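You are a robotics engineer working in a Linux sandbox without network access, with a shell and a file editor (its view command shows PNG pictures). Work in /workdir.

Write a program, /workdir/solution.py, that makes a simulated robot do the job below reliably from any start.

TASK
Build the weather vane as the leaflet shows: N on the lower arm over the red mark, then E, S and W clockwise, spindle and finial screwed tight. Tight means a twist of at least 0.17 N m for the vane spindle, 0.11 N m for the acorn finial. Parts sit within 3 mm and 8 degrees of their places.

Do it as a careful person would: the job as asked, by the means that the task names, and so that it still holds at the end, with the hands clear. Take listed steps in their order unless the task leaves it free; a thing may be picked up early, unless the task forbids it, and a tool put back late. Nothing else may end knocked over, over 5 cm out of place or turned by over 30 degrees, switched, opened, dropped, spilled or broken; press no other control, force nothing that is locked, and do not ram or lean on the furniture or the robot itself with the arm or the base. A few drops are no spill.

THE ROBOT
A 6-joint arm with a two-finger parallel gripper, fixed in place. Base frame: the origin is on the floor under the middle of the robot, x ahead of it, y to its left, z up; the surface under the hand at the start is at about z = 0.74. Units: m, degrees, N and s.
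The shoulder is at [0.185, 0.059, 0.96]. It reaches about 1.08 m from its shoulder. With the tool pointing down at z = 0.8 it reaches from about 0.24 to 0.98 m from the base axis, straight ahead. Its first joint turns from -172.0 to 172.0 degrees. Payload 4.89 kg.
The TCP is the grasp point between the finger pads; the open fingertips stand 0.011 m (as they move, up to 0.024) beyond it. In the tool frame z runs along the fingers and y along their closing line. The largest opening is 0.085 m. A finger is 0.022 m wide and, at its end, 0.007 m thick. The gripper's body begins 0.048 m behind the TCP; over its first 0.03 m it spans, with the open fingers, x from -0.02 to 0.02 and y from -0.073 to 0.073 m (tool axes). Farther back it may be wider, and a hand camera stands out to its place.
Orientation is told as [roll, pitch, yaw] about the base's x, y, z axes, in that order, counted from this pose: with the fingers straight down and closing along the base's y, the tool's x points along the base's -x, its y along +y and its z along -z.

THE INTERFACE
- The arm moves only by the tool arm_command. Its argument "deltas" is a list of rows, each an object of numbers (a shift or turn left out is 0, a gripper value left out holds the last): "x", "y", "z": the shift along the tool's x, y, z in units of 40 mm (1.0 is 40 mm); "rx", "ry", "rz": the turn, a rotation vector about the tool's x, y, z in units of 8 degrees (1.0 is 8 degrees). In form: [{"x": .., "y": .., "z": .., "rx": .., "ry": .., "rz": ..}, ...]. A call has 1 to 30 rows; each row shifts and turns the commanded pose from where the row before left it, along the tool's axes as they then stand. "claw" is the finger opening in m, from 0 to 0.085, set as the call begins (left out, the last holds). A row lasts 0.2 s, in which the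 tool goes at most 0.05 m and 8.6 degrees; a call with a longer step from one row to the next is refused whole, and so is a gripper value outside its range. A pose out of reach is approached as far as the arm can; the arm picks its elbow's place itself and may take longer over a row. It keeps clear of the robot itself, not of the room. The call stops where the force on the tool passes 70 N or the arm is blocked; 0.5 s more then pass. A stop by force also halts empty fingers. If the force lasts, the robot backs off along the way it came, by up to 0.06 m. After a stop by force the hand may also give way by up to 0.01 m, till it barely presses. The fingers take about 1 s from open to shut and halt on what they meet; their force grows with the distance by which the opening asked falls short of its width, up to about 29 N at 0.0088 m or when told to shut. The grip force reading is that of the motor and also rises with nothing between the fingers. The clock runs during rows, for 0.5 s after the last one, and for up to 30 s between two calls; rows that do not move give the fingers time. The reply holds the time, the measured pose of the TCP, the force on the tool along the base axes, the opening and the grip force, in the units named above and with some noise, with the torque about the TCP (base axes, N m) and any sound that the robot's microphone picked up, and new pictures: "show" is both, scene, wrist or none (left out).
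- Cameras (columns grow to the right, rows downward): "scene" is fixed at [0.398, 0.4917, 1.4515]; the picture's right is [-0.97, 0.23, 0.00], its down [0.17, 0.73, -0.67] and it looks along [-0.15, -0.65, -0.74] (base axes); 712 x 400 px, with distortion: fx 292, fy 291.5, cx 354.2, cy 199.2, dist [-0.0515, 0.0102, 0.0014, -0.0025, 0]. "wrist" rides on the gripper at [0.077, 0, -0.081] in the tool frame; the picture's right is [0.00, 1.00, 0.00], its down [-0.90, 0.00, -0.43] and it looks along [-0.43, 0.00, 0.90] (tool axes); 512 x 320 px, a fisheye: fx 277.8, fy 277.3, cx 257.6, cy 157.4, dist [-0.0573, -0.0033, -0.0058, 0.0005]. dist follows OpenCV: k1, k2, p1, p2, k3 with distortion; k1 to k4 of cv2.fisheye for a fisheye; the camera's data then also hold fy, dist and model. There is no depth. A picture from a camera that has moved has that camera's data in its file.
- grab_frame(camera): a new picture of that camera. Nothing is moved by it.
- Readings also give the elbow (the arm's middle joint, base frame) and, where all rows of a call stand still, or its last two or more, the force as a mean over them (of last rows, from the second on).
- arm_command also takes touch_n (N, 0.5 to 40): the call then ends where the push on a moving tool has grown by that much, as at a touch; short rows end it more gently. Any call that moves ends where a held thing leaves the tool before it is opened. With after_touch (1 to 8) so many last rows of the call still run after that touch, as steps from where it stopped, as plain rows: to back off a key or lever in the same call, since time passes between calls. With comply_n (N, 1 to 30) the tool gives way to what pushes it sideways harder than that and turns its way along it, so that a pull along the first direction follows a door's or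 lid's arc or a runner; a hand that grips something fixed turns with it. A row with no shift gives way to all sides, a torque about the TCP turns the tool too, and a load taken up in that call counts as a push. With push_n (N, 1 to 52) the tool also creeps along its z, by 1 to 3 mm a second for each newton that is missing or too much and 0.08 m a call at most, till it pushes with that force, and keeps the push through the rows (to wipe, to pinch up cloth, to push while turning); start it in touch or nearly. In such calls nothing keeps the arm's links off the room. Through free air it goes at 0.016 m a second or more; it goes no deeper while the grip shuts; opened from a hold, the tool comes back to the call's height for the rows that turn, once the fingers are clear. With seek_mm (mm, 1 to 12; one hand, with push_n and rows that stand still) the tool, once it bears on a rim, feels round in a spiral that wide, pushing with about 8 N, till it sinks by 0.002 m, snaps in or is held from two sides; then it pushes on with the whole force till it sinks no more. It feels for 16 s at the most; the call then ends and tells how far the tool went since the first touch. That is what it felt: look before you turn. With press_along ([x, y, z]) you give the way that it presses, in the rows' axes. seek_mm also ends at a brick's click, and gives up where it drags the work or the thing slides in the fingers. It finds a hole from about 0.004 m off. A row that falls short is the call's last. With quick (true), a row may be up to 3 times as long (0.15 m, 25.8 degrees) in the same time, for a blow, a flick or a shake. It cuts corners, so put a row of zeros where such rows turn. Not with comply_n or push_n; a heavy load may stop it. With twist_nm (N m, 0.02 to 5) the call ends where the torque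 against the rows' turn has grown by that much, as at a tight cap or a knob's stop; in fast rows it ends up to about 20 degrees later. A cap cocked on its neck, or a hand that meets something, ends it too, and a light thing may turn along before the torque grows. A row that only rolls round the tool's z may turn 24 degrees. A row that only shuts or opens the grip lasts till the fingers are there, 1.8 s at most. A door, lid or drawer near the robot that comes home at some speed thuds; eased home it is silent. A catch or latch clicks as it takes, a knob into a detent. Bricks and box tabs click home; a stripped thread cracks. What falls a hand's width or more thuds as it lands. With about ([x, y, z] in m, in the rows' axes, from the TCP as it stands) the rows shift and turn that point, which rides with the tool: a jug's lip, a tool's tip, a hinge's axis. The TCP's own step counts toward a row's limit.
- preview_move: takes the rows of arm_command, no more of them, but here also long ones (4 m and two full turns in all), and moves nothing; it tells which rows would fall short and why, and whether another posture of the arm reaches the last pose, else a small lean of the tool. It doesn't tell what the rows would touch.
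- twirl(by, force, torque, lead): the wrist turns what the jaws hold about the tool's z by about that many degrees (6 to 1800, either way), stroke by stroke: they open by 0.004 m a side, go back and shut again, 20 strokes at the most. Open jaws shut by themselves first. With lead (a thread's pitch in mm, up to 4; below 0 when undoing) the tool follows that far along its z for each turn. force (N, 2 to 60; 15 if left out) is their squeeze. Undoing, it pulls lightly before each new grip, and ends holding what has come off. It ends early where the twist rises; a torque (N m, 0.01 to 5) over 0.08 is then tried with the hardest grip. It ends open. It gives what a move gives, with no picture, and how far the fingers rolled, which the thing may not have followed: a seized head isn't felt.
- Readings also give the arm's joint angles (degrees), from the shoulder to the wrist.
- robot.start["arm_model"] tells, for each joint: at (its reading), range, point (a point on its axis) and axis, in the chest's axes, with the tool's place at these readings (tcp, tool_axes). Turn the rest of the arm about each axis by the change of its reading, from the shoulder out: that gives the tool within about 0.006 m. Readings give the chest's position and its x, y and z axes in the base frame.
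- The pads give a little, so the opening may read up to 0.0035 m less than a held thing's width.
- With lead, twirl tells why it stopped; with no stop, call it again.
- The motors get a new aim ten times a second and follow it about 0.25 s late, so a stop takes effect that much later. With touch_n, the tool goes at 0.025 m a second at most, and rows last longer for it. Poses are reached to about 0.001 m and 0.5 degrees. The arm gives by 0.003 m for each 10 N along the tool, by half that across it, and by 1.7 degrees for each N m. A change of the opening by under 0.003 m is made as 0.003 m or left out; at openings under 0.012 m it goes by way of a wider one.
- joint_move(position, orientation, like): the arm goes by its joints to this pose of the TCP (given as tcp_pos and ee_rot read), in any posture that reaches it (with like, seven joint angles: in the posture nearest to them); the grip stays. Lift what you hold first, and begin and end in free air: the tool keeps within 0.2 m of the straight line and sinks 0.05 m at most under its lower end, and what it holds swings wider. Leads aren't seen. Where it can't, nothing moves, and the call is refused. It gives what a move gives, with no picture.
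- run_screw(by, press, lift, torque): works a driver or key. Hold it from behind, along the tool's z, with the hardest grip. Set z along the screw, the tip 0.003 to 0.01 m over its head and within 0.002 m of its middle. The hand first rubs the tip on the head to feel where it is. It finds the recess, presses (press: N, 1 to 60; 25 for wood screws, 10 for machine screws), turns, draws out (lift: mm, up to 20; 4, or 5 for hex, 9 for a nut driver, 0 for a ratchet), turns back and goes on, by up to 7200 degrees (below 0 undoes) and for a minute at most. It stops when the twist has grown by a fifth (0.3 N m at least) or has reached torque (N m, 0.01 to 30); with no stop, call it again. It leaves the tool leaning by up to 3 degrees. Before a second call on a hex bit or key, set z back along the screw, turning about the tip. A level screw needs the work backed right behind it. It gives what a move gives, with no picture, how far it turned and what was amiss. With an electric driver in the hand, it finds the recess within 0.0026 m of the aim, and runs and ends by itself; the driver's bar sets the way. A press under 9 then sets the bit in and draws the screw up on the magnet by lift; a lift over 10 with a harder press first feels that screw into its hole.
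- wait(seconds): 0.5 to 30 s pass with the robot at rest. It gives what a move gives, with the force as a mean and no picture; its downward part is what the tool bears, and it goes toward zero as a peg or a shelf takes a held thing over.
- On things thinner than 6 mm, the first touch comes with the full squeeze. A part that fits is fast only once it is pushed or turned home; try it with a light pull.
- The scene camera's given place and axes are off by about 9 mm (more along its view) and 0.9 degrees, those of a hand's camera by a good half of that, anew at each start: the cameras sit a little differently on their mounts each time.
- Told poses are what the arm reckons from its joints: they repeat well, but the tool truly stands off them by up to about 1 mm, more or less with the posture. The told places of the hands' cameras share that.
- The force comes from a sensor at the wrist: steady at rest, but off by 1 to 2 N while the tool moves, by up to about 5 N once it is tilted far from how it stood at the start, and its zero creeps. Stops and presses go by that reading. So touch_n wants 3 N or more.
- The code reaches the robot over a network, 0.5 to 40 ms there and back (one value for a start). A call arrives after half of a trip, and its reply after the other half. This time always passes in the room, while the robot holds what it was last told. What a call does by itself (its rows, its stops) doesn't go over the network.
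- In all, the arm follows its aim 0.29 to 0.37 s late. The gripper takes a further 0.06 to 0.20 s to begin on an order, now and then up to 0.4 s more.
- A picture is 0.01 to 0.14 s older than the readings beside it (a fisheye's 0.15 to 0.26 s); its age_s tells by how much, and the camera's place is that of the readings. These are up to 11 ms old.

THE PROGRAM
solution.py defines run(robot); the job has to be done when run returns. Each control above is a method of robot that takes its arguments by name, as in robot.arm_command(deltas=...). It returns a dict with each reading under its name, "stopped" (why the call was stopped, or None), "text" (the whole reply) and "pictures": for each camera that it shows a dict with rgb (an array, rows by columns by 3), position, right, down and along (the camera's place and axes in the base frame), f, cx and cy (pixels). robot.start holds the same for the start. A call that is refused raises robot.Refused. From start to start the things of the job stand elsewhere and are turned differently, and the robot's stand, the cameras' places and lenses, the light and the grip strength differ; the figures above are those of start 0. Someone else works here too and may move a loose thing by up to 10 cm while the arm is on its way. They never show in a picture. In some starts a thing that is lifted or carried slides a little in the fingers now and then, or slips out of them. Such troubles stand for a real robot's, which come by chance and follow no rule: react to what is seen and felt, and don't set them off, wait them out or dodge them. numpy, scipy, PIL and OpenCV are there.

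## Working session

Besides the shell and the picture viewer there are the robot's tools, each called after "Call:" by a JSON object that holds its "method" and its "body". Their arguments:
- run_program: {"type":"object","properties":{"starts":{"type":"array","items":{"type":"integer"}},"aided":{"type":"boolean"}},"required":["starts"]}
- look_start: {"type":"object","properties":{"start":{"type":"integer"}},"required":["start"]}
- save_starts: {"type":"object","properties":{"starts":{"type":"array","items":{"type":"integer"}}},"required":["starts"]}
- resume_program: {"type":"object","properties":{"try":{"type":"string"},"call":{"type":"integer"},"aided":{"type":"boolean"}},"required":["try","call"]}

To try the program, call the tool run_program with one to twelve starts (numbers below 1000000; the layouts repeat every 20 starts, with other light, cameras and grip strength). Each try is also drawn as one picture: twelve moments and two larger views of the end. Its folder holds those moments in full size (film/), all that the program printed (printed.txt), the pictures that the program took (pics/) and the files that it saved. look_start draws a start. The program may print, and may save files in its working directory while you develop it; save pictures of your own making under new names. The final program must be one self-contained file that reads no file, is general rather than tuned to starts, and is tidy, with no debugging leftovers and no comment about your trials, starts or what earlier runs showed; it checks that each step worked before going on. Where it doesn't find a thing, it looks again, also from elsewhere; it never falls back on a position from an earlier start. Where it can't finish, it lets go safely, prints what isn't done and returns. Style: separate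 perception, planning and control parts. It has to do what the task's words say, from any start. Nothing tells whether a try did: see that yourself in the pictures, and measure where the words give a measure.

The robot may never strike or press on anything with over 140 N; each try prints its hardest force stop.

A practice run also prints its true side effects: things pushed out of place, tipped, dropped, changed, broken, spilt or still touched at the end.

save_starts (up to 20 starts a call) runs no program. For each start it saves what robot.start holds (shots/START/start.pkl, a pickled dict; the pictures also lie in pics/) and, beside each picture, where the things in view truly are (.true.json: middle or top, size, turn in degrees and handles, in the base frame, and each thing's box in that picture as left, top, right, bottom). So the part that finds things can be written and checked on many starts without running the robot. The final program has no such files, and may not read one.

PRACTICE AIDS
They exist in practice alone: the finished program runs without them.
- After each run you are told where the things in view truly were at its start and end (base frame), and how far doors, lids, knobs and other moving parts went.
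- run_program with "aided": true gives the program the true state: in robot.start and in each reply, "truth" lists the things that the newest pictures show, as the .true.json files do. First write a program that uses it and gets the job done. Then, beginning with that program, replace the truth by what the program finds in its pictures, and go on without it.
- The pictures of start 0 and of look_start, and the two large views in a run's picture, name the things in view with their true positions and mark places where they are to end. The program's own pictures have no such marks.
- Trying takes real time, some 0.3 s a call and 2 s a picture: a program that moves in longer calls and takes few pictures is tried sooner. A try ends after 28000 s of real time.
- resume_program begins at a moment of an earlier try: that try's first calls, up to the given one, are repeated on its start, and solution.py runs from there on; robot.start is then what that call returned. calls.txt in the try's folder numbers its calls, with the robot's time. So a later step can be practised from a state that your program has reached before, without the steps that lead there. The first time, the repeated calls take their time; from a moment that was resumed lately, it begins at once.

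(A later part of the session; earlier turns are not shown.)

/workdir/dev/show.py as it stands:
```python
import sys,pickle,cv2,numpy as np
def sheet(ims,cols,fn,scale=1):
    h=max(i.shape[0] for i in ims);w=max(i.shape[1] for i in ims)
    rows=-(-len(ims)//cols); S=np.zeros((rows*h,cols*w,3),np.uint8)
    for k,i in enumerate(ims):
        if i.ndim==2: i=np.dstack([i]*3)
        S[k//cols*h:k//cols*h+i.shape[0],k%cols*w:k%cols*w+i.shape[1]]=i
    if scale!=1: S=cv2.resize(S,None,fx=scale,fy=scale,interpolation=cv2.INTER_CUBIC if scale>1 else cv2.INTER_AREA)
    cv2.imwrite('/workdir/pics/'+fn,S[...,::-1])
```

View /workdir/pics/a.png

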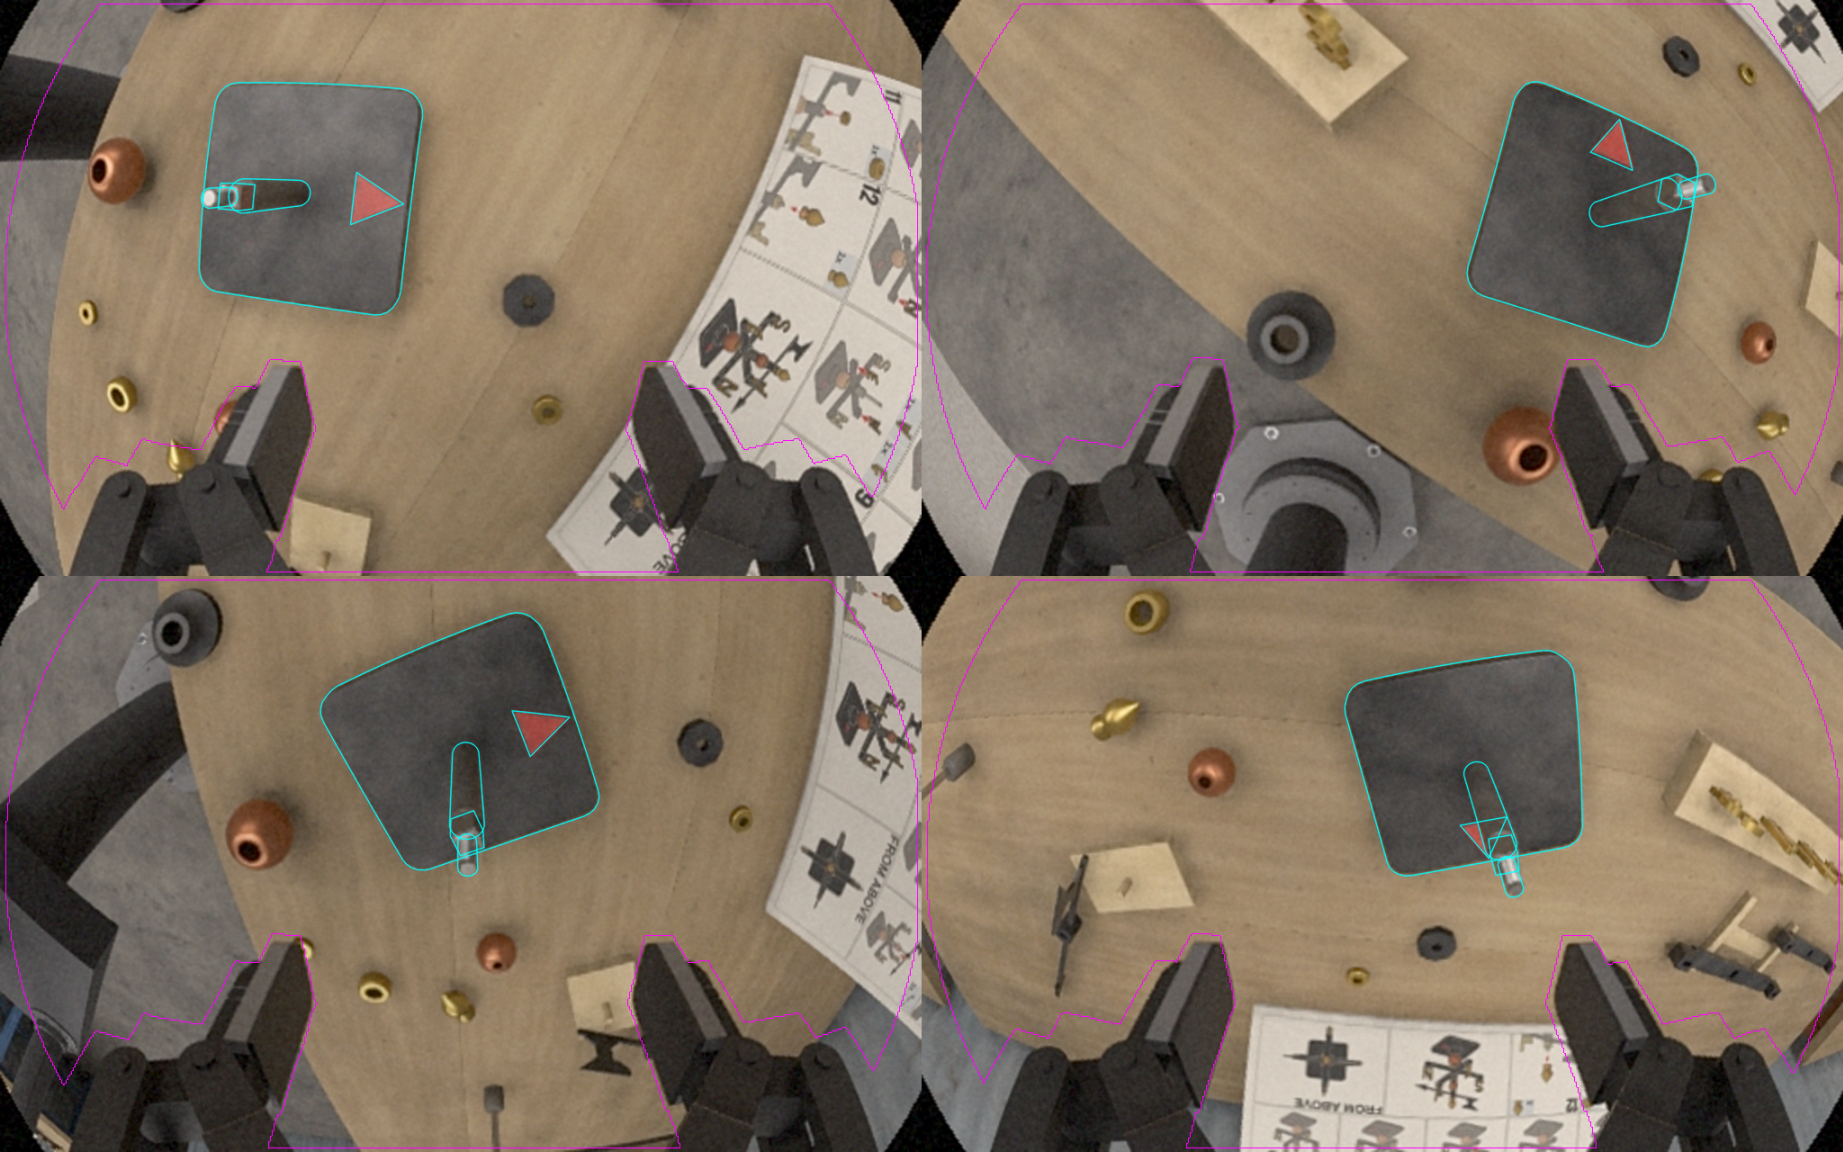

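```bash
cd /workdir; ls; wc -l src/* dev/*.py; cat src/a_base.py src/b_kit.py
```

```text
dev
pics
runs
sheet.py
shots
solution.py
src
start0
  105 src/a_base.py
  190 src/b_kit.py
   29 src/c_camera.py
  199 src/d_see.py
   25 dev/cal1.py
   63 dev/cal2.py
   17 dev/col1.py
   18 dev/col2.py
   51 dev/col_lib.py
   21 dev/dv.py
   46 dev/kin.py
   11 dev/leaf.py
   20 dev/leaf2.py
   26 dev/meas.py
    9 dev/show.py
   11 dev/t.py
   13 dev/x1.py
   35 dev/x2.py
   39 dev/x3.py
   17 dev/x4.py
   18 dev/x5.py
   33 dev/x6.py
   43 dev/x7.py
   71 dev/xlib.py
   53 dev/xsk.py
 1163 total
"""Builds the weather vane of the leaflet with a six-joint arm and its hand camera.

The file has five parts: geometry and the kit's shapes, perception, planning, control, and the job itself.
Lengths are in metres and angles in degrees; the kit's drawings are written in millimetres.
"""
from dataclasses import dataclass
from functools import cached_property, lru_cache
from itertools import product

import cv2
import numpy as np
from scipy.spatial import ConvexHull, cKDTree
from scipy.spatial.transform import Rotation

# ======================================================================================================================
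# Geometry
# ======================================================================================================================

MM = 0.001
TABLE_Z = 0.74
X, Y, UP = np.eye(3)
FINGERS_DOWN = np.diag([-1.0, 1.0, -1.0])


def unit(v):
    return v / (np.linalg.norm(v, axis=-1, keepdims=True) + 1e-12)


def wrap(angle):
    return (angle + 180.0) % 360.0 - 180.0


def heading(angle):
    return np.array([np.cos(np.radians(angle)), np.sin(np.radians(angle)), 0.0])


def bearing(v):
    return float(np.degrees(np.arctan2(v[1], v[0])))


def angle_between(a, b):
    return float(np.degrees(np.arccos(np.clip(unit(a) @ unit(b), -1.0, 1.0))))


def turn(rotvec):
    """Rotation matrix of a rotation vector in degrees."""
    return cv2.Rodrigues(np.radians(np.asarray(rotvec, float)))[0]


def rotvec_of(rotation):
    return Rotation.from_matrix(rotation).as_rotvec(degrees=True)


def swing(a, b):
    """Rotation vector of the shortest turn from direction a to direction b."""
    return unit(np.cross(a, b)) * angle_between(a, b)


class Pose:
    """A rigid placement: position p and rotation matrix R."""

    def __init__(self, p=(0.0, 0.0, 0.0), R=None):
        self.p = np.array(p, float)
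        self.R = np.eye(3) if R is None else R

    def __mul__(self, other):
        return Pose(self.p + self.R @ other.p, self.R @ other.R)

    def __call__(self, points):
        return np.asarray(points) @ self.R.T + self.p

    def inverse(self):
        return Pose(-self.R.T @ self.p, self.R.T)

    def shifted(self, shift):
        return Pose(self.p + shift, self.R)

    def raised(self, height):
        return self.shifted(UP * height)

    def turned(self, rotvec, about=None):
        about = self.p if about is None else about
        R = turn(rotvec)
        return Pose(about + R @ (self.p - about), R @ self.R)

    def gap(self, other):
        """Distance and angle to another pose."""
        return float(np.linalg.norm(self.p - other.p)), float(np.linalg.norm(rotvec_of(self.R.T @ other.R)))

    @property
    def yaw(self):
        return bearing(self.R[:, 0])

    @property
    def lean(self):
        return angle_between(self.R[:, 2], UP)


def upright(p, yaw=0.0):
    return Pose(p, turn(UP * yaw))


def hand_rotation(yaw, tilt=0.0):
    """Fingers down, the camera behind them as seen along yaw; a positive tilt swings the fingers away from it."""
    return turn(UP * yaw) @ turn(Y * -tilt) @ FINGERS_DOWN


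# ======================================================================================================================
# The kit: every part is a set of convex pieces, with its origin at the bottom of its hole or tenon and z up as built
# ======================================================================================================================

def lathe(*profile, sides=24):
    """Solid of revolution through (radius, height) pairs."""
    return np.vstack([[heading(a) * r + UP * z for a in np.arange(sides) * 360 / sides] for r, z in profile]) * MM


def block(xs, ys, zs):
    return np.array(list(product(xs, ys, zs)), float) * MM


def plate(outline, thickness):
    """Upright plate with an outline in x and z."""
    return np.array([(x, y, z) for x, z in outline for y in (-thickness / 2, thickness / 2)], float) * MM


def ball(radius, height):
    heights = radius * np.sin(np.linspace(-1, 1, 11) * np.arcsin(height / 2 / radius))
    return lathe(*[(np.sqrt(radius ** 2 - z ** 2), z + height / 2) for z in heights])


def letter(*strokes):
    """A letter on its bar and tenon; each stroke is a convex outline in x and z."""
    return [block((-6, 6), (-3, 3), (0, 16)), block((-17, 17), (-3, 3), (16, 20))] + [plate(s, 6) for s in strokes]


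def bar(x0, x1, z0, z1):
    return list(product((x0, x1), (z0, z1)))


def slant(x0, z0, x1, z1, half):
    return [(x0 - half, z0), (x0 + half, z0), (x1 - half, z1), (x1 + half, z1)]


def bent(*spine):
    """Strokes, 6 mm wide, along a curved line."""
    spine = np.array(spine, float)
    side = unit(np.gradient(spine, axis=0))[:, ::-1] * (3, -3)
    return [np.vstack([spine[i:i + 2] + side[i:i + 2], spine[i:i + 2] - side[i:i + 2]]) for i in range(len(spine) - 1)]


def skin(piece, spacing):
    """Points that cover the surface of a convex piece about evenly."""
    points = []
    for a, b, c in piece[ConvexHull(piece).simplices]:
        n = int(max(np.linalg.norm(b - a), np.linalg.norm(c - a), np.linalg.norm(c - b)) / spacing * 2) + 1
        u, v = np.triu_indices(n + 1)
        points.append(a + np.outer(u, b - a) / n + np.outer(n - v, c - a) / n)
    points = np.vstack([piece] + points)
    return points[np.unique(np.round(points / spacing), axis=0, return_index=True)[1]]


@dataclass(frozen=True)
class Grip:
    """Where the pads take a part (mm): the point between them, their closing line, the width there, and how far the
    fingertips should reach past that point."""
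    point: tuple
    axis: tuple
    width: float
    depth: float


@dataclass(eq=False)
class Kind:
    """A sort of part. Its rests are the turns about its x axis in which it can lie on the table."""
    name: str
    tone: str
    pieces: list
    grips: tuple = ()
    rests: tuple = (0,)
    round: bool = False
    reversible: bool = False
    spacing: float = 3 * MM

    @cached_property
    def cloud(self):
        return np.vstack([skin(piece, self.spacing) for piece in self.pieces])

    @cached_property
    def corners(self):
        return np.vstack(self.pieces)

    @cached_property
    def middle(self):
        return (self.corners.min(0) + self.corners.max(0)) / 2

    @cached_property
    def radius(self):
        return float(np.linalg.norm(self.corners - self.middle, axis=1).max())

    def resting(self, rest, place=(0.0, 0.0), yaw=0.0):
        """The pose in which the part lies on the table with its middle over the place."""
        R = turn(UP * yaw) @ turn(X * rest)
        p = np.array([place[0], place[1], 0.0]) - R @ self.middle
        p[2] = TABLE_Z - (self.corners @ R[2]).min()
        return Pose(p, R)


@dataclass(eq=False)
class Thing:
    kind: Kind
    pose: Pose

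    @property
    def middle(self):
        return self.pose(self.kind.middle)

    @property
    def cloud(self):
        return self.pose(self.kind.cloud)


def round_part(name, tone, pieces, grip, rests, reversible=True):
    height, width, depth = grip
    return Kind(name, tone, pieces, (Grip((0, 0, height), Y, width, depth),), rests, round=True, reversible=reversible)


def letter_part(name, pieces):
    return Kind(name, "brass", pieces, (Grip((0, 0, 48), Y, 6, 12), Grip((0, 0, 21), X, 34, 4)), (0, 90, -90))


PLATE = np.array([heading(quarter + a) * 14 + heading(quarter + 45) * 54 * np.sqrt(2) + UP * z
                  for quarter in (0, 90, 180, 270) for a in range(0, 91, 18) for z in (0, 12)]) * MM
FOOT = Kind("foot", "iron", [PLATE, lathe((7.8, 12), (7.8, 92)), block((-5.5, 5.5), (-5.5, 5.5), (92, 106)),
                             lathe((4, 106), (4, 125), sides=12)], spacing=4 * MM)
MARK = Kind("red mark", "copper", [np.array([(x, y, z) for x, y in ((35, -15.5), (35, 15.5), (65, 0))
                                             for z in (12, 12.3)]) * MM])
SKIRT = round_part("iron skirt", "iron", [lathe((26, 0), (26, 6), (21, 10), (13, 15)), lathe((13, 15), (12.5, 22))],
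                   (3.5, 52, 2.3), (0, 180, 130), reversible=False)
LARGE_BALL = round_part("large copper ball", "copper", [ball(24, 42)], (21, 48, 8), (0, 90))
COLLAR = round_part("wide brass collar", "brass", [lathe((12, 0), (14.5, 4), (14.5, 11), (12, 15))],
                    (7.5, 29, 6), (0, 90))
ARM = Kind("compass arm", "iron", [block((-94, 94), (-11, 11), (0, 8)), block((94, 116), (-8.5, 8.5), (0, 20)),
                                   block((-116, -94), (-8.5, 8.5), (0, 20))], (Grip((0, 0, 4), Y, 22, 2.8),))
WASHER = round_part("iron washer", "iron", [lathe((15.6, 0), (15.6, 8))], (4, 31, 2.8), (0,))
SPINDLE = Kind("spindle", "iron", [lathe((12, 0), (12, 30)), lathe((4, 30), (4, 98), sides=12),
                                   lathe((3, 98), (3, 107), sides=12)],
               (Grip((0, 0, 51), Y, 8, 11), Grip((0, 0, 20), Y, 24, 7)), (0, 90), round=True)
NORTH = letter_part("letter N", letter(bar(-17, -11, 20, 63), bar(11, 17, 20, 63), slant(13.3, 20, -13.3, 63, 3.7)))
EAST = letter_part("letter E", letter(bar(-17, -11, 20, 63), bar(-11, 17, 20, 26), bar(-11, 11.5, 38.5, 44.5),
                                      bar(-11, 17, 57, 63)))
SOUTH = letter_part("letter S", letter(*bent((12, 55), (7, 59), (0, 60), (-7, 59), (-12, 55.5), (-13, 50), (-10, 45),
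                                             (10, 38), (13, 33), (12, 27), (7, 23.5), (0, 23), (-7, 24), (-12, 28))))
WEST = letter_part("letter W", letter(slant(-10.5, 20, -21.3, 63, 3.2), slant(-10.5, 20, 0, 54, 3.2),
                                      slant(10.5, 20, 0, 54, 3.2), slant(10.5, 20, 21.3, 63, 3.2)))
SMALL_BALL = round_part("small copper ball", "copper", [ball(16, 28)], (14, 32, 6), (0, 90))
RING = round_part("small brass ring", "brass", [lathe((8, 0), (10, 2.5), (10, 5.5), (8, 8))], (4, 20, 2.8), (0,))
ARROW = Kind("vane arrow", "iron",
             [lathe((10, 0), (10, 26)), lathe((3, -100), (3, 108), sides=10) @ turn(Y * 90).T + UP * 13 * MM,
              plate([(107, 1.5), (107, 24.5), (150, 13)], 4),
              plate([(-90, 15), (-50, 15), (-50, 20), (-60, 27), (-80, 27), (-90, 20)], 4),
              plate(bar(-80, -60, 27, 42), 4), plate([(-84, 42), (-54, 42), (-40, 50), (-40, 56), (-107, 56)], 4)],
             (Grip((0, 0, 16), Y, 20, 10), Grip((0, 0, 23), X, 20, 3)), (0, 90, -90))
FINIAL = round_part("acorn finial", "brass",
                    [lathe((8, 0), (9, 1.5), (9, 4), (7, 10)),
                     lathe((7, 10), (10, 13), (11.6, 16.5), (12, 20), (11, 24), (8.5, 28.5), (5.5, 32.5)),
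                     lathe((5.5, 32.5), (0.7, 41))], (19.5, 24, 7), (0, 83), reversible=False)
LETTERS = (SOUTH, NORTH, WEST, EAST)
LEAFLET = Kind("leaflet", "white", [np.array([(x, y + s * 0.47, 15 + s * 0.883) for x in (-210, 210)
                                              for y in (0, 8) for s in (0, 300)]) * MM], spacing=10 * MM)

# The gripper in the tool frame, as boxes (low corner, high corner).
EYE = Pose((0.077, 0.0, -0.081), np.array([(0, 1, 0), (-0.9026, 0, -0.4305), (-0.4305, 0, 0.9026)]).T)
MAX_OPENING = 0.085


def fingertip(opening):
    """How far the fingertips stand beyond the TCP."""
    return float(np.interp(opening / MM, (0, 12, 25, 40, 55, 70, 85), (23.8, 24.4, 24, 22.4, 19.6, 15.9, 10.5))) * MM


def finger_boxes(opening):
    inner, tip = opening / 2 / MM, fingertip(opening) / MM
    right = np.array([((-11, inner, tip - 12), (11, inner + 7.5, tip)),
                      ((-11, inner, tip - 38), (11, inner + 13, tip - 12)),
                      ((-14, inner + 2, tip - 52), (14, inner + 26, tip - 37)),
                      ((-20, inner + 8, -60), (20, inner * 0.6 + 46, tip - 50))]) * MM
    left = right * (1, -1, 1)
    return np.sort(np.vstack([right, left]), axis=1)


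def hand_boxes(opening):
    span = 63 + 10 * opening / MAX_OPENING
    body = np.array([((-20, -span, -78), (20, span, -48)), ((-38, -44, -150), (38, 44, -78)),
                     ((-46, -46, -300), (46, 46, -150)), ((55, -22, -120), (108, 22, -66))]) * MM
    return np.vstack([finger_boxes(opening), body])
```

```bash
cd /workdir; cat src/c_camera.py src/d_see.py
```

```text
# ======================================================================================================================
# Perception
# ======================================================================================================================

class Camera:
    """The hand's fisheye as it stood for one picture."""

    def __init__(self, picture):
        u, _, v = np.linalg.svd(np.array([picture["right"], picture["down"], picture["along"]], float).T)
        self.told = self.pose = Pose(picture["position"], u @ v)
        self.focal = np.array([picture["f"], picture["fy"]], float)
        self.middle = np.array([picture["cx"], picture["cy"]], float)
        self.dist = np.array(picture["dist"], float)

    def correct(self, mount):
        """Applies the mount's error: a shift and a rotation vector in the camera's own axes."""
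        self.pose = self.told * Pose(mount[:3], turn(mount[3:]))

    def project(self, points):
        return self.project_local((np.asarray(points) - self.pose.p) @ self.pose.R)

    def project_local(self, q):
        radius = np.hypot(q[..., 0], q[..., 1]) + 1e-12
        angle = np.minimum(np.arctan2(radius, q[..., 2]), 1.25)
        a2, k = angle * angle, self.dist
        scale = angle * (1 + a2 * (k[0] + a2 * (k[1] + a2 * (k[2] + a2 * k[3])))) / radius
        return q[..., :2] * scale[..., None] * self.focal + self.middle


def ramp(values, low, high):
    return np.clip((values - low) / (high - low), 0.0, 1.0)


def sample(image, pixels):
    """Bilinear values of an image at an array of (column, row) pairs; zero outside it."""
    flat = np.asarray(pixels, np.float32).reshape(-1, 2)
    padded = np.zeros((len(flat) // 1024 + 1, 1024, 2), np.float32)
    padded.reshape(-1, 2)[:len(flat)] = flat
    values = cv2.remap(image, padded, None, cv2.INTER_LINEAR)
    return values.reshape(-1, *image.shape[2:])[:len(flat)].reshape(np.shape(pixels)[:-1] + image.shape[2:])


def disc(radius):
    return cv2.getStructuringElement(cv2.MORPH_ELLIPSE, (2 * radius + 1, 2 * radius + 1))


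def contours(camera, pieces, pose, step=3.0):
    """For each convex piece the points of its outline, about step pixels apart: in the room and in the picture."""
    view = unit(pose(np.vstack(pieces).mean(0)) - camera.pose.p)
    frame = turn(swing(UP, view))
    loops = []
    for piece in pieces:
        corners = pose(piece)
        local = (corners - camera.pose.p) @ frame
        flat = local[:, :2] / np.maximum(local[:, 2:], 1e-3)
        order = cv2.convexHull(np.float32(flat * 1000), returnPoints=False)[:, 0]
        order = np.append(order, order[0])
        length = np.append(0, np.cumsum(np.linalg.norm(np.diff(camera.project(corners[order]), axis=0), axis=1)))
        marks = np.union1d(length, np.arange(0, length[-1], step))
        points = np.stack([np.interp(marks, length, corners[order, i]) for i in range(3)], axis=1)
        loops.append((points, camera.project(points)))
    return loops


def paint(shape, loops):
    mask = np.zeros(shape, np.uint8)
    for _, pixels in loops:
        cv2.fillPoly(mask, [np.int32(np.round(pixels * 16))], 1, shift=4)
    return mask


class Picture:
    """A picture of the hand camera, with its colours told against the table's wood."""

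    def __init__(self, data, tool, opening, load=None):
        self.camera = Camera(data)
        self.rgb = np.float32(data["rgb"])
        self.shape = self.rgb.shape[:2]
        self.tool, self.opening, self.load = tool, opening, load

    def mount(self, error, margin):
        """Takes on the camera's calibration and marks the pixels that the hand leaves free."""
        self.camera.correct(error)
        rows, columns = np.indices(self.shape)
        in_lens = np.hypot(columns - self.camera.middle[0], rows - self.camera.middle[1]) < 0.92 * self.camera.focal[0]
        boxes = [np.array(list(product(*box.T))) for box in finger_boxes(self.opening)]
        hidden = paint(self.shape, [contours(self.camera, [box], self.tool, 12)[0] for box in boxes])
        self.unhidden = np.float32(in_lens & (cv2.dilate(hidden, disc(margin)) == 0))
        self.unhidden[[0, 1, -2, -1]] = self.unhidden[:, [0, 1, -2, -1]] = 0
        self.free = self.unhidden * (1 - self.covered_by([self.load] if self.load else [], 8))

    def covered_by(self, things, margin=1):
        loops = [loop for t in things if self.faces(t) for loop in contours(self.camera, t.kind.pieces, t.pose, 12)]
        return cv2.dilate(paint(self.shape, loops), disc(margin))

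    def faces(self, thing):
        return angle_between(thing.middle - self.camera.pose.p, self.camera.pose.R[:, 2]) < 65

    def develop(self, wood):
        """Makes, for each material, a map of how much a pixel is of it (tones) and one that drops at its rim (edges)."""
        smooth = cv2.GaussianBlur(self.rgb, (0, 0), 0.7)
        for _ in range(2):
            r, g, b = np.moveaxis(smooth / wood, 2, 0)
            level = (r + g) / 2 + 6
            yellow, red = ((r + g) / 2 - b) / level, (r - g) / level
            like_wood = (abs(yellow) < 0.13) & (abs(red) < 0.08) & (level > 30) & (self.free > 0)
            fine = smooth[like_wood & (smooth[..., 0] < 245)]
            if len(fine) > 5000:
                wood = np.float32(np.median(fine / fine[:, 1:2], axis=0))
        light = local_mean(r, like_wood)
        for _ in range(2):
            light = local_mean(r, like_wood & (r > 0.8 * light) & (r < 1.15 * light))
        shade = r / light
        copper = ramp(red, 0.12, 0.26)
        brass = ramp(yellow, 0.12, 0.28) * (1 - copper)
        grey = ramp(-yellow, 0.12, 0.28)
        iron = np.maximum(ramp(-shade, -0.8, -0.55), grey * ramp(-shade, -1.0, -0.85)) * (1 - brass) * (1 - copper)
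        pale = ramp(shade, 1.1, 1.22) * (1 - brass) * (1 - copper)
        self.tones = {"iron": iron, "brass": brass, "copper": copper, "pale": pale, "wood": np.float32(like_wood),
                      "white": grey * ramp(shade, 0.6, 0.85)}
        r, g, b = np.moveaxis(cv2.GaussianBlur(self.rgb, (0, 0), 0.6) / wood / light[..., None], 2, 0)
        self.edges = {"iron": 0.35 * b - r, "brass": (r + g) / 2 - b, "copper": r - g, "white": b - r}
        return wood


def local_mean(values, chosen):
    """Smooth mean of the chosen pixels, carried on over the gaps between them."""
    small = cv2.resize(np.dstack([values * chosen, chosen]).astype(np.float32), None, fx=0.25, fy=0.25,
                       interpolation=cv2.INTER_AREA)
    both = cv2.GaussianBlur(small, (0, 0), 3) + 0.02 * cv2.GaussianBlur(small, (0, 0), 12) + (1e-4, 1e-6)
    return cv2.resize(np.float32(both[..., 0] / both[..., 1]), values.shape[::-1], interpolation=cv2.INTER_LINEAR)


def wood_colour(picture):
    """The table's colour, with green as one: the warmer half of what lies under the hand."""
    patch = np.array(list(product(*[np.linspace(-0.15, 0.15, 60)] * 2, [0.0]))) + (*picture.tool.p[:2], TABLE_Z)
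    pixels = picture.camera.project(patch)
    colours = sample(picture.rgb, pixels)[sample(picture.free, pixels) > 0.99]
    colours = colours[(colours[:, 1] > 25) & (colours[:, 0] < 245)]
    warmth = colours[:, 0] / (colours[:, 2] + 1)
    colours = colours[(warmth > np.percentile(warmth, 60)) & (warmth < np.percentile(warmth, 97))]
    return np.float32(np.median(colours / colours[:, 1:2], axis=0))


def edge_offsets(picture, thing, reach, free):
    """Where the picture's edges lie against a thing's outline.

    Gives for each outline point: its place, the outward pixels per metre that it moves, the edge's outward offset in
    pixels, and a weight."""
    camera = picture.camera
    loops = contours(camera, thing.kind.pieces, thing.pose)
    solid = np.float32(paint(picture.shape, loops))
    points = np.vstack([(p[1:] + p[:-1]) / 2 for p, _ in loops])
    steps = np.vstack([np.diff(uv, axis=0) for _, uv in loops])
    normal = unit(steps[:, ::-1] * (1, -1))
    pixels = camera.project(points)
    seen = (sample(solid, pixels + 2.2 * normal) < 0.3) & (sample(free, pixels + 2 * normal) > 0.99) \
        & (sample(free, pixels - 2 * normal) > 0.99)
    points, steps, normal, pixels = points[seen], steps[seen], normal[seen], pixels[seen]
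    offsets = np.arange(-reach - 1.5, reach + 1.6, 0.5)
    across = pixels[:, None] + offsets[:, None] * normal[:, None]
    sideways = unit(steps)[:, None] * 0.8
    profile = sum(sample(picture.edges[thing.kind.tone], across + k * sideways) for k in (-1, 0, 1)) / 3
    drop = (profile[:, :-4] - profile[:, 4:]) * (sample(free, across[:, 2:-2]) > 0.5)
    best = 1 + np.argmax((drop * np.exp(-0.5 * (offsets[2:-2] / reach) ** 2))[:, 1:-1], axis=1)
    before, peak, after = (drop[np.arange(len(best)), best + k] for k in (-1, 0, 1))
    fraction = np.clip(0.5 * (before - after) / np.minimum(before - 2 * peak + after, -1e-6), -1, 1)
    offset = offsets[2:-2][best] + 0.5 * fraction
    weight = ramp(peak, 0.03, 0.12) * np.linalg.norm(steps, axis=1) / 3
    slope = np.stack([((camera.project(points + axis * 1e-4) - pixels) * normal).sum(1) / 1e-4 for axis in np.eye(3)], 1)
    return points, slope, offset, weight


def robust_step(jacobian, offset, weight, scale, prior_offset, prior_sigma):
    """Least-squares step that fits the offsets, heeds the priors and pays little attention to strays."""
    step = np.zeros(jacobian.shape[1])
    for spread in (3 * scale, 1.5 * scale, scale, scale):
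        w = weight / (1 + ((offset - jacobian @ step) / spread) ** 2) ** 2
        step = np.linalg.solve(jacobian.T * w @ jacobian + np.diag(prior_sigma ** -2.0),
                               jacobian.T * w @ offset + prior_offset / prior_sigma ** 2)
    return step


def fit(thing, pictures, slack, reaches=(6, 3, 2), masks=None):
    """Moves a thing so that its outline meets the edges in the pictures.

    slack holds how far it may be expected to shift along x, y, z and turn about them. Gives the moved thing and the
    share of its visible outline that lies on an edge."""
    masks = masks or [p.free for p in pictures]
    slack = np.array(slack, float) + 1e-7
    moved, total, support = Thing(thing.kind, thing.pose), np.zeros(6), 0.0
    for reach in reaches:
        found = [edge_offsets(p, moved, reach, m) for p, m in zip(pictures, masks) if p.faces(moved)]
        if sum(len(f[0]) for f in found) < 6:
            return moved, 0.0
        points, slope, offset, weight = (np.concatenate(part) for part in zip(*found))
        jacobian = np.hstack([slope, np.radians(np.cross(points - moved.middle, slope)), np.ones((len(offset), 1))])
        step = robust_step(jacobian, offset, weight, 0.4 + reach / 4, np.append(-total, 0), np.append(slack, 0.1))
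        moved = Thing(thing.kind, moved.pose.turned(step[3:6], moved.middle).shifted(step[:3]))
        total += step[:6]
        support = float(np.mean((abs(offset - jacobian @ step) < 1) & (weight > 0)))
    return moved, support


def calibrate(foot, pictures):
    """Finds how the camera sits on its mount, together with the foot's pose, from pictures of the foot."""
    error = np.zeros(6)
    sigma = np.array([0.006] * 3 + [0.8] * 3 + [0.02, 0.02, 0.0007, 5.0, 0.3, 0.3])
    for reach in (22, 16, 10, 6, 4, 3, 2, 2):
        rows = []
        for picture in pictures:
            picture.mount(error, 10)
            eye = picture.camera.pose
            for column, kind in enumerate((FOOT, MARK)):
                points, slope, offset, weight = edge_offsets(picture, Thing(kind, foot), reach, picture.free)
                local = slope @ eye.R
                rows.append(np.column_stack([-local, -np.radians(np.cross((points - eye.p) @ eye.R, local)), slope,
                                             np.radians(np.cross(points - foot.p, slope)[:, 2]),
                                             np.tile(np.eye(2)[column], (len(offset), 1)), offset, weight]))
        rows = np.vstack(rows)
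        prior = np.concatenate([-error, [0, 0, TABLE_Z - foot.p[2], 0, 0, 0]])
        step = robust_step(rows[:, :12], rows[:, 12], rows[:, 13], 0.3 + reach / 5, prior, sigma)
        error += step[:6]
        foot = foot.turned(UP * step[9]).shifted(step[6:9])
    misfit = abs(rows[:, 12] - rows[:, :12] @ step)[rows[:, 13] > 0.3]
    return error, foot, float(np.median(misfit))
```

```bash
cd /workdir; cat dev/dv.py dev/kin.py dev/col_lib.py dev/col1.py
```

```text
import sys,pickle,glob,time,os
sys.path.insert(0,'/workdir/dev')
from show import sheet
for f in sorted(glob.glob('/workdir/src/[a-z]_*.py')): exec(compile(open(f).read(),f,'exec'))
np.set_printoptions(precision=2,suppress=True,linewidth=170)
def pose_of(o): return Pose(o['tcp_pos'],Rotation.from_euler('xyz',o['ee_rot'],degrees=True).as_matrix()@FINGERS_DOWN)
def pics_of(L,err=np.zeros(6),margin=18,wood=None):
    P=[Picture(l['pic'],pose_of(l['o']),l['o']['width']) for l in L]
    for p in P: p.mount(err,margin)
    if wood is None: wood=wood_colour(P[0])
    for p in P: p.develop(wood)
    return P
def overlay(p,things,k=2,gam=0.7,mask=True):
    im=cv2.resize(np.uint8(255*(p.rgb/255)**gam),None,fx=k,fy=k,interpolation=cv2.INTER_CUBIC)
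    if mask:
        c,_=cv2.findContours(cv2.resize(np.uint8(p.free),None,fx=k,fy=k,interpolation=cv2.INTER_NEAREST),cv2.RETR_LIST,cv2.CHAIN_APPROX_NONE); cv2.drawContours(im,c,-1,(255,0,255),1)
    for t in things:
        if not p.faces(t): continue
        for _,uv in contours(p.camera,t.kind.pieces,t.pose):
            cv2.polylines(im,[np.int32(((uv+0.5)*k-0.5)*16)],False,(0,255,255),1,cv2.LINE_AA,4)
    return im
import sys; sys.path.insert(0,'/workdir/src')
from a_base import *
class Kinematics:
    """The arm's elbow-up posture in closed form, with the link lengths of the robot's own model."""

    def __init__(self, start):
        model = start["arm_model"]
        point, axis = np.array(model["point"]), np.array(model["axis"])
        side = axis[1]

        def flat(v):
            return float(np.linalg.norm(v - side * (v @ side)))

        self.shoulder = point[0] + start["chest position"]
        self.upper_arm, self.forearm = flat(point[3] - point[1]), flat(point[4] - point[3])
        self.offset = float((point[5] - point[0]) @ side)
        self.wrist = float((point[5] - point[6]) @ axis[5])
        self.hand = float((model["tcp"] - point[5]) @ axis[6])
        self.elbow_range, self.roll_range = model["range"][3], model["range"][6]

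    def solve(self, tool):
        """Base angle, elbow bend, wrist roll and the places of the wrist's joints, or None where out of reach."""
        along = tool.R[:, 2]
        centre = tool.p - along * self.hand
        reach = centre - self.shoulder
        radius = np.hypot(reach[0], reach[1])
        if radius < self.offset + 0.1:
            return None
        base = bearing(reach) - np.degrees(np.arcsin(self.offset / radius))
        side = heading(base + 90.0)
        if abs(side @ along) > 0.9:
            return None
        axis = unit(np.cross(side, along))
        knuckle = centre + axis * self.wrist
        span = np.linalg.norm(knuckle - side * self.offset - self.shoulder)
        cosine = (span ** 2 - self.upper_arm ** 2 - self.forearm ** 2) / (2 * self.upper_arm * self.forearm)
        bend = np.degrees(np.arccos(np.clip(cosine, -1.0, 1.0)))
        roll = np.degrees(np.arctan2(np.cross(axis, tool.R[:, 0]) @ along, axis @ tool.R[:, 0]))
        return base,bend,roll
if __name__=='__main__':
    import pickle
    s=pickle.load(open('/workdir/shots/4/start.pkl','rb')); k=Kinematics(s); print(k.__dict__)
    for r in ('004','005','013'):
      for l in pickle.load(open(f'/workdir/runs/{r}_start4/log.pkl','rb'))[::3]:
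        o=l['o']; T=Pose(o['tcp_pos'],Rotation.from_euler('xyz',o['ee_rot'],degrees=True).as_matrix()@FINGERS_DOWN)
        print(np.round(k.solve(T),1),o['joint angles'],[x[:200] for x in o['text'].split('\n') if 'out of' in x])
import pickle,time
class Kin:
    def __init__(self, start):
        self.shoulder=np.array([0.06,0,0.96])
    def solve(self, tool):
        along = tool.R[:, 2]; centre = tool.p - along * 0.242; reach = centre - self.shoulder; radius = np.hypot(reach[0], reach[1])
        base = bearing(reach) - np.degrees(np.arcsin(min(1,0.134 / radius))); side = heading(base + 90.0)
        axis = unit(np.cross(side, along)); knuckle = centre + axis * 0.1
        span = np.linalg.norm(knuckle - side * 0.134 - self.shoulder)
        bend = np.degrees(np.arccos(np.clip((span ** 2 - .425 ** 2 - .392 ** 2) / (2 * .425*.392), -1.0, 1.0)))
        roll = np.degrees(np.arctan2(np.cross(axis, tool.R[:, 0]) @ along, axis @ tool.R[:, 0]))
        return base,bend,roll
K=Kin(None)
def glide(a,b):
    def split(t):
        s=swing(-UP,t.R[:,2]); base,_,roll=K.solve(t)
        yaw=bearing(-(turn(-s)@t.R)[:,0]); yaw=base-roll+wrap(yaw-(base-roll)); r=t.p-K.shoulder
        return np.array([np.hypot(*r[:2]),bearing(r),t.p[2],yaw,*s])
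    A,B=split(a),split(b); n=int(max(a.gap(b)[0]/0.02,abs(A[3]-B[3])/6,np.linalg.norm(A[4:]-B[4:])/5))+1
    out=[]
    for q in np.linspace(A,B,n+1)[1:]:
        p=K.shoulder+heading(q[1])*q[0]; p[2]=q[2]; out.append(Pose(p,turn(q[4:])@hand_rotation(q[3])))
    return out
class Hand:
    def __init__(s,robot): s.robot=robot; s.take(robot.start)
    def take(s,o):
        s.reply=o; s.pose=Pose(o['tcp_pos'],Rotation.from_euler('xyz',o['ee_rot'],degrees=True).as_matrix()@FINGERS_DOWN); s.width=o['width']; return o
    def follow(s,way,step=0.04,**k):
        way=[s.pose]+list(way)
        cost=np.cumsum([0]+[max(g[0]/step,g[1]/7.5,1e-6) for g in (a.gap(b) for a,b in zip(way,way[1:]))])
        def at(c):
            i=min(np.searchsorted(cost,c,'right'),len(way)-1); a,b=way[i-1],way[i]; f=(c-cost[i-1])/(cost[i]-cost[i-1])
            return Pose(a.p+(b.p-a.p)*f,a.R@turn(rotvec_of(a.R.T@b.R)*f))
        legs=np.linspace(0,cost[-1],int(cost[-1]//26)+2)
        for c0,c1 in zip(legs,legs[1:]):
            n=int(np.ceil(c1-c0))+2; pace=np.minimum(np.minimum(np.arange(1,n+1),np.arange(n,0,-1)),3.0)
            rows=[];last=s.pose
            for c in c0+(c1-c0)*np.cumsum(pace)/pace.sum():
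                nxt=at(c); d=last.inverse()*nxt; last=nxt
                rows.append(dict(zip(('x','y','z','rx','ry','rz'),map(float,[*d.p/0.04,*rotvec_of(d.R)/8]))))
            o=s.take(s.robot.arm_command(deltas=rows,**k))
            if o['stopped'] or 'out of reach' in o['text']: print('STOP',o['stopped'],[l for l in o['text'].split('\n') if 'reach' in l]); return False
        return True
    def look(s): return s.take(s.robot.arm_command(deltas=[{}],show='wrist'))
LOG=[]
def snap(h,tag):
    o=h.look(); LOG.append(dict(tag=tag,pic=o['pictures']['wrist'],o={k:v for k,v in o.items() if k not in('pictures','truth')},truth=o.get('truth'))); return o
EYE=Pose([0.077,0,-0.081],np.array([[0,1,0],[-0.9026,0,-0.4305],[-0.4305,0,0.9026]]).T)
def viewpose(target,dist,yaw,tilt,aim=(0,0)):
    R=hand_rotation(yaw,tilt); d=EYE.R@turn([aim[1],aim[0],0])@UP
    return Pose(np.array(target)-R@(EYE.p+d*dist),R)
def run(robot):
    h=Hand(robot); T={}
    def note(o):
        for t in o.get('truth',[]): T[(t['name'],tuple(np.round(t['centre'],2)))]=t
    note(robot.start); t0=time.time()
    h.follow([h.pose.raised(1.09-h.pose.p[2])])
    az=[15,-13,-41,-69,-97]
    for r,tilt,zz,A in ((0.52,-20,1.09,az),(0.76,-5,1.09,az[::-1])):
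        for a in A:
            p=K.shoulder+heading(a)*r; p[2]=zz
            h.follow(glide(h.pose,Pose(p,hand_rotation(a,tilt)))); note(snap(h,'survey'))
    f=[t for t in T.values() if t['name']=='vane foot'][0]; c=np.array([*f['centre'][:2],0.752]); a=bearing(c-K.shoulder)
    for d,yaw,tilt,aim in ((0.33,0,-25,(0,8)),(0.3,80,-10,(15,10)),(0.3,140,-25,(-25,8)),(0.3,-70,-15,(-20,10)),(0.3,-150,-25,(25,8)),(0.29,-100,10,(0,12)),(0.3,0,10,(10,10))):
        v=viewpose(c,d,a+yaw,tilt,aim)
        h.follow([h.pose.raised(max(0,1.0-h.pose.p[2]))]); w=v.raised(max(0,1.0-v.p[2])); h.follow(glide(h.pose,w)+[v]); note(snap(h,'cal')); print(v.p.round(3),h.pose.gap(v))
    h.follow([h.pose.raised(1.05-h.pose.p[2])])
    pickle.dump(dict(log=LOG,things=list(T.values())),open('log.pkl','wb')); print(len(T),time.time()-t0)
```

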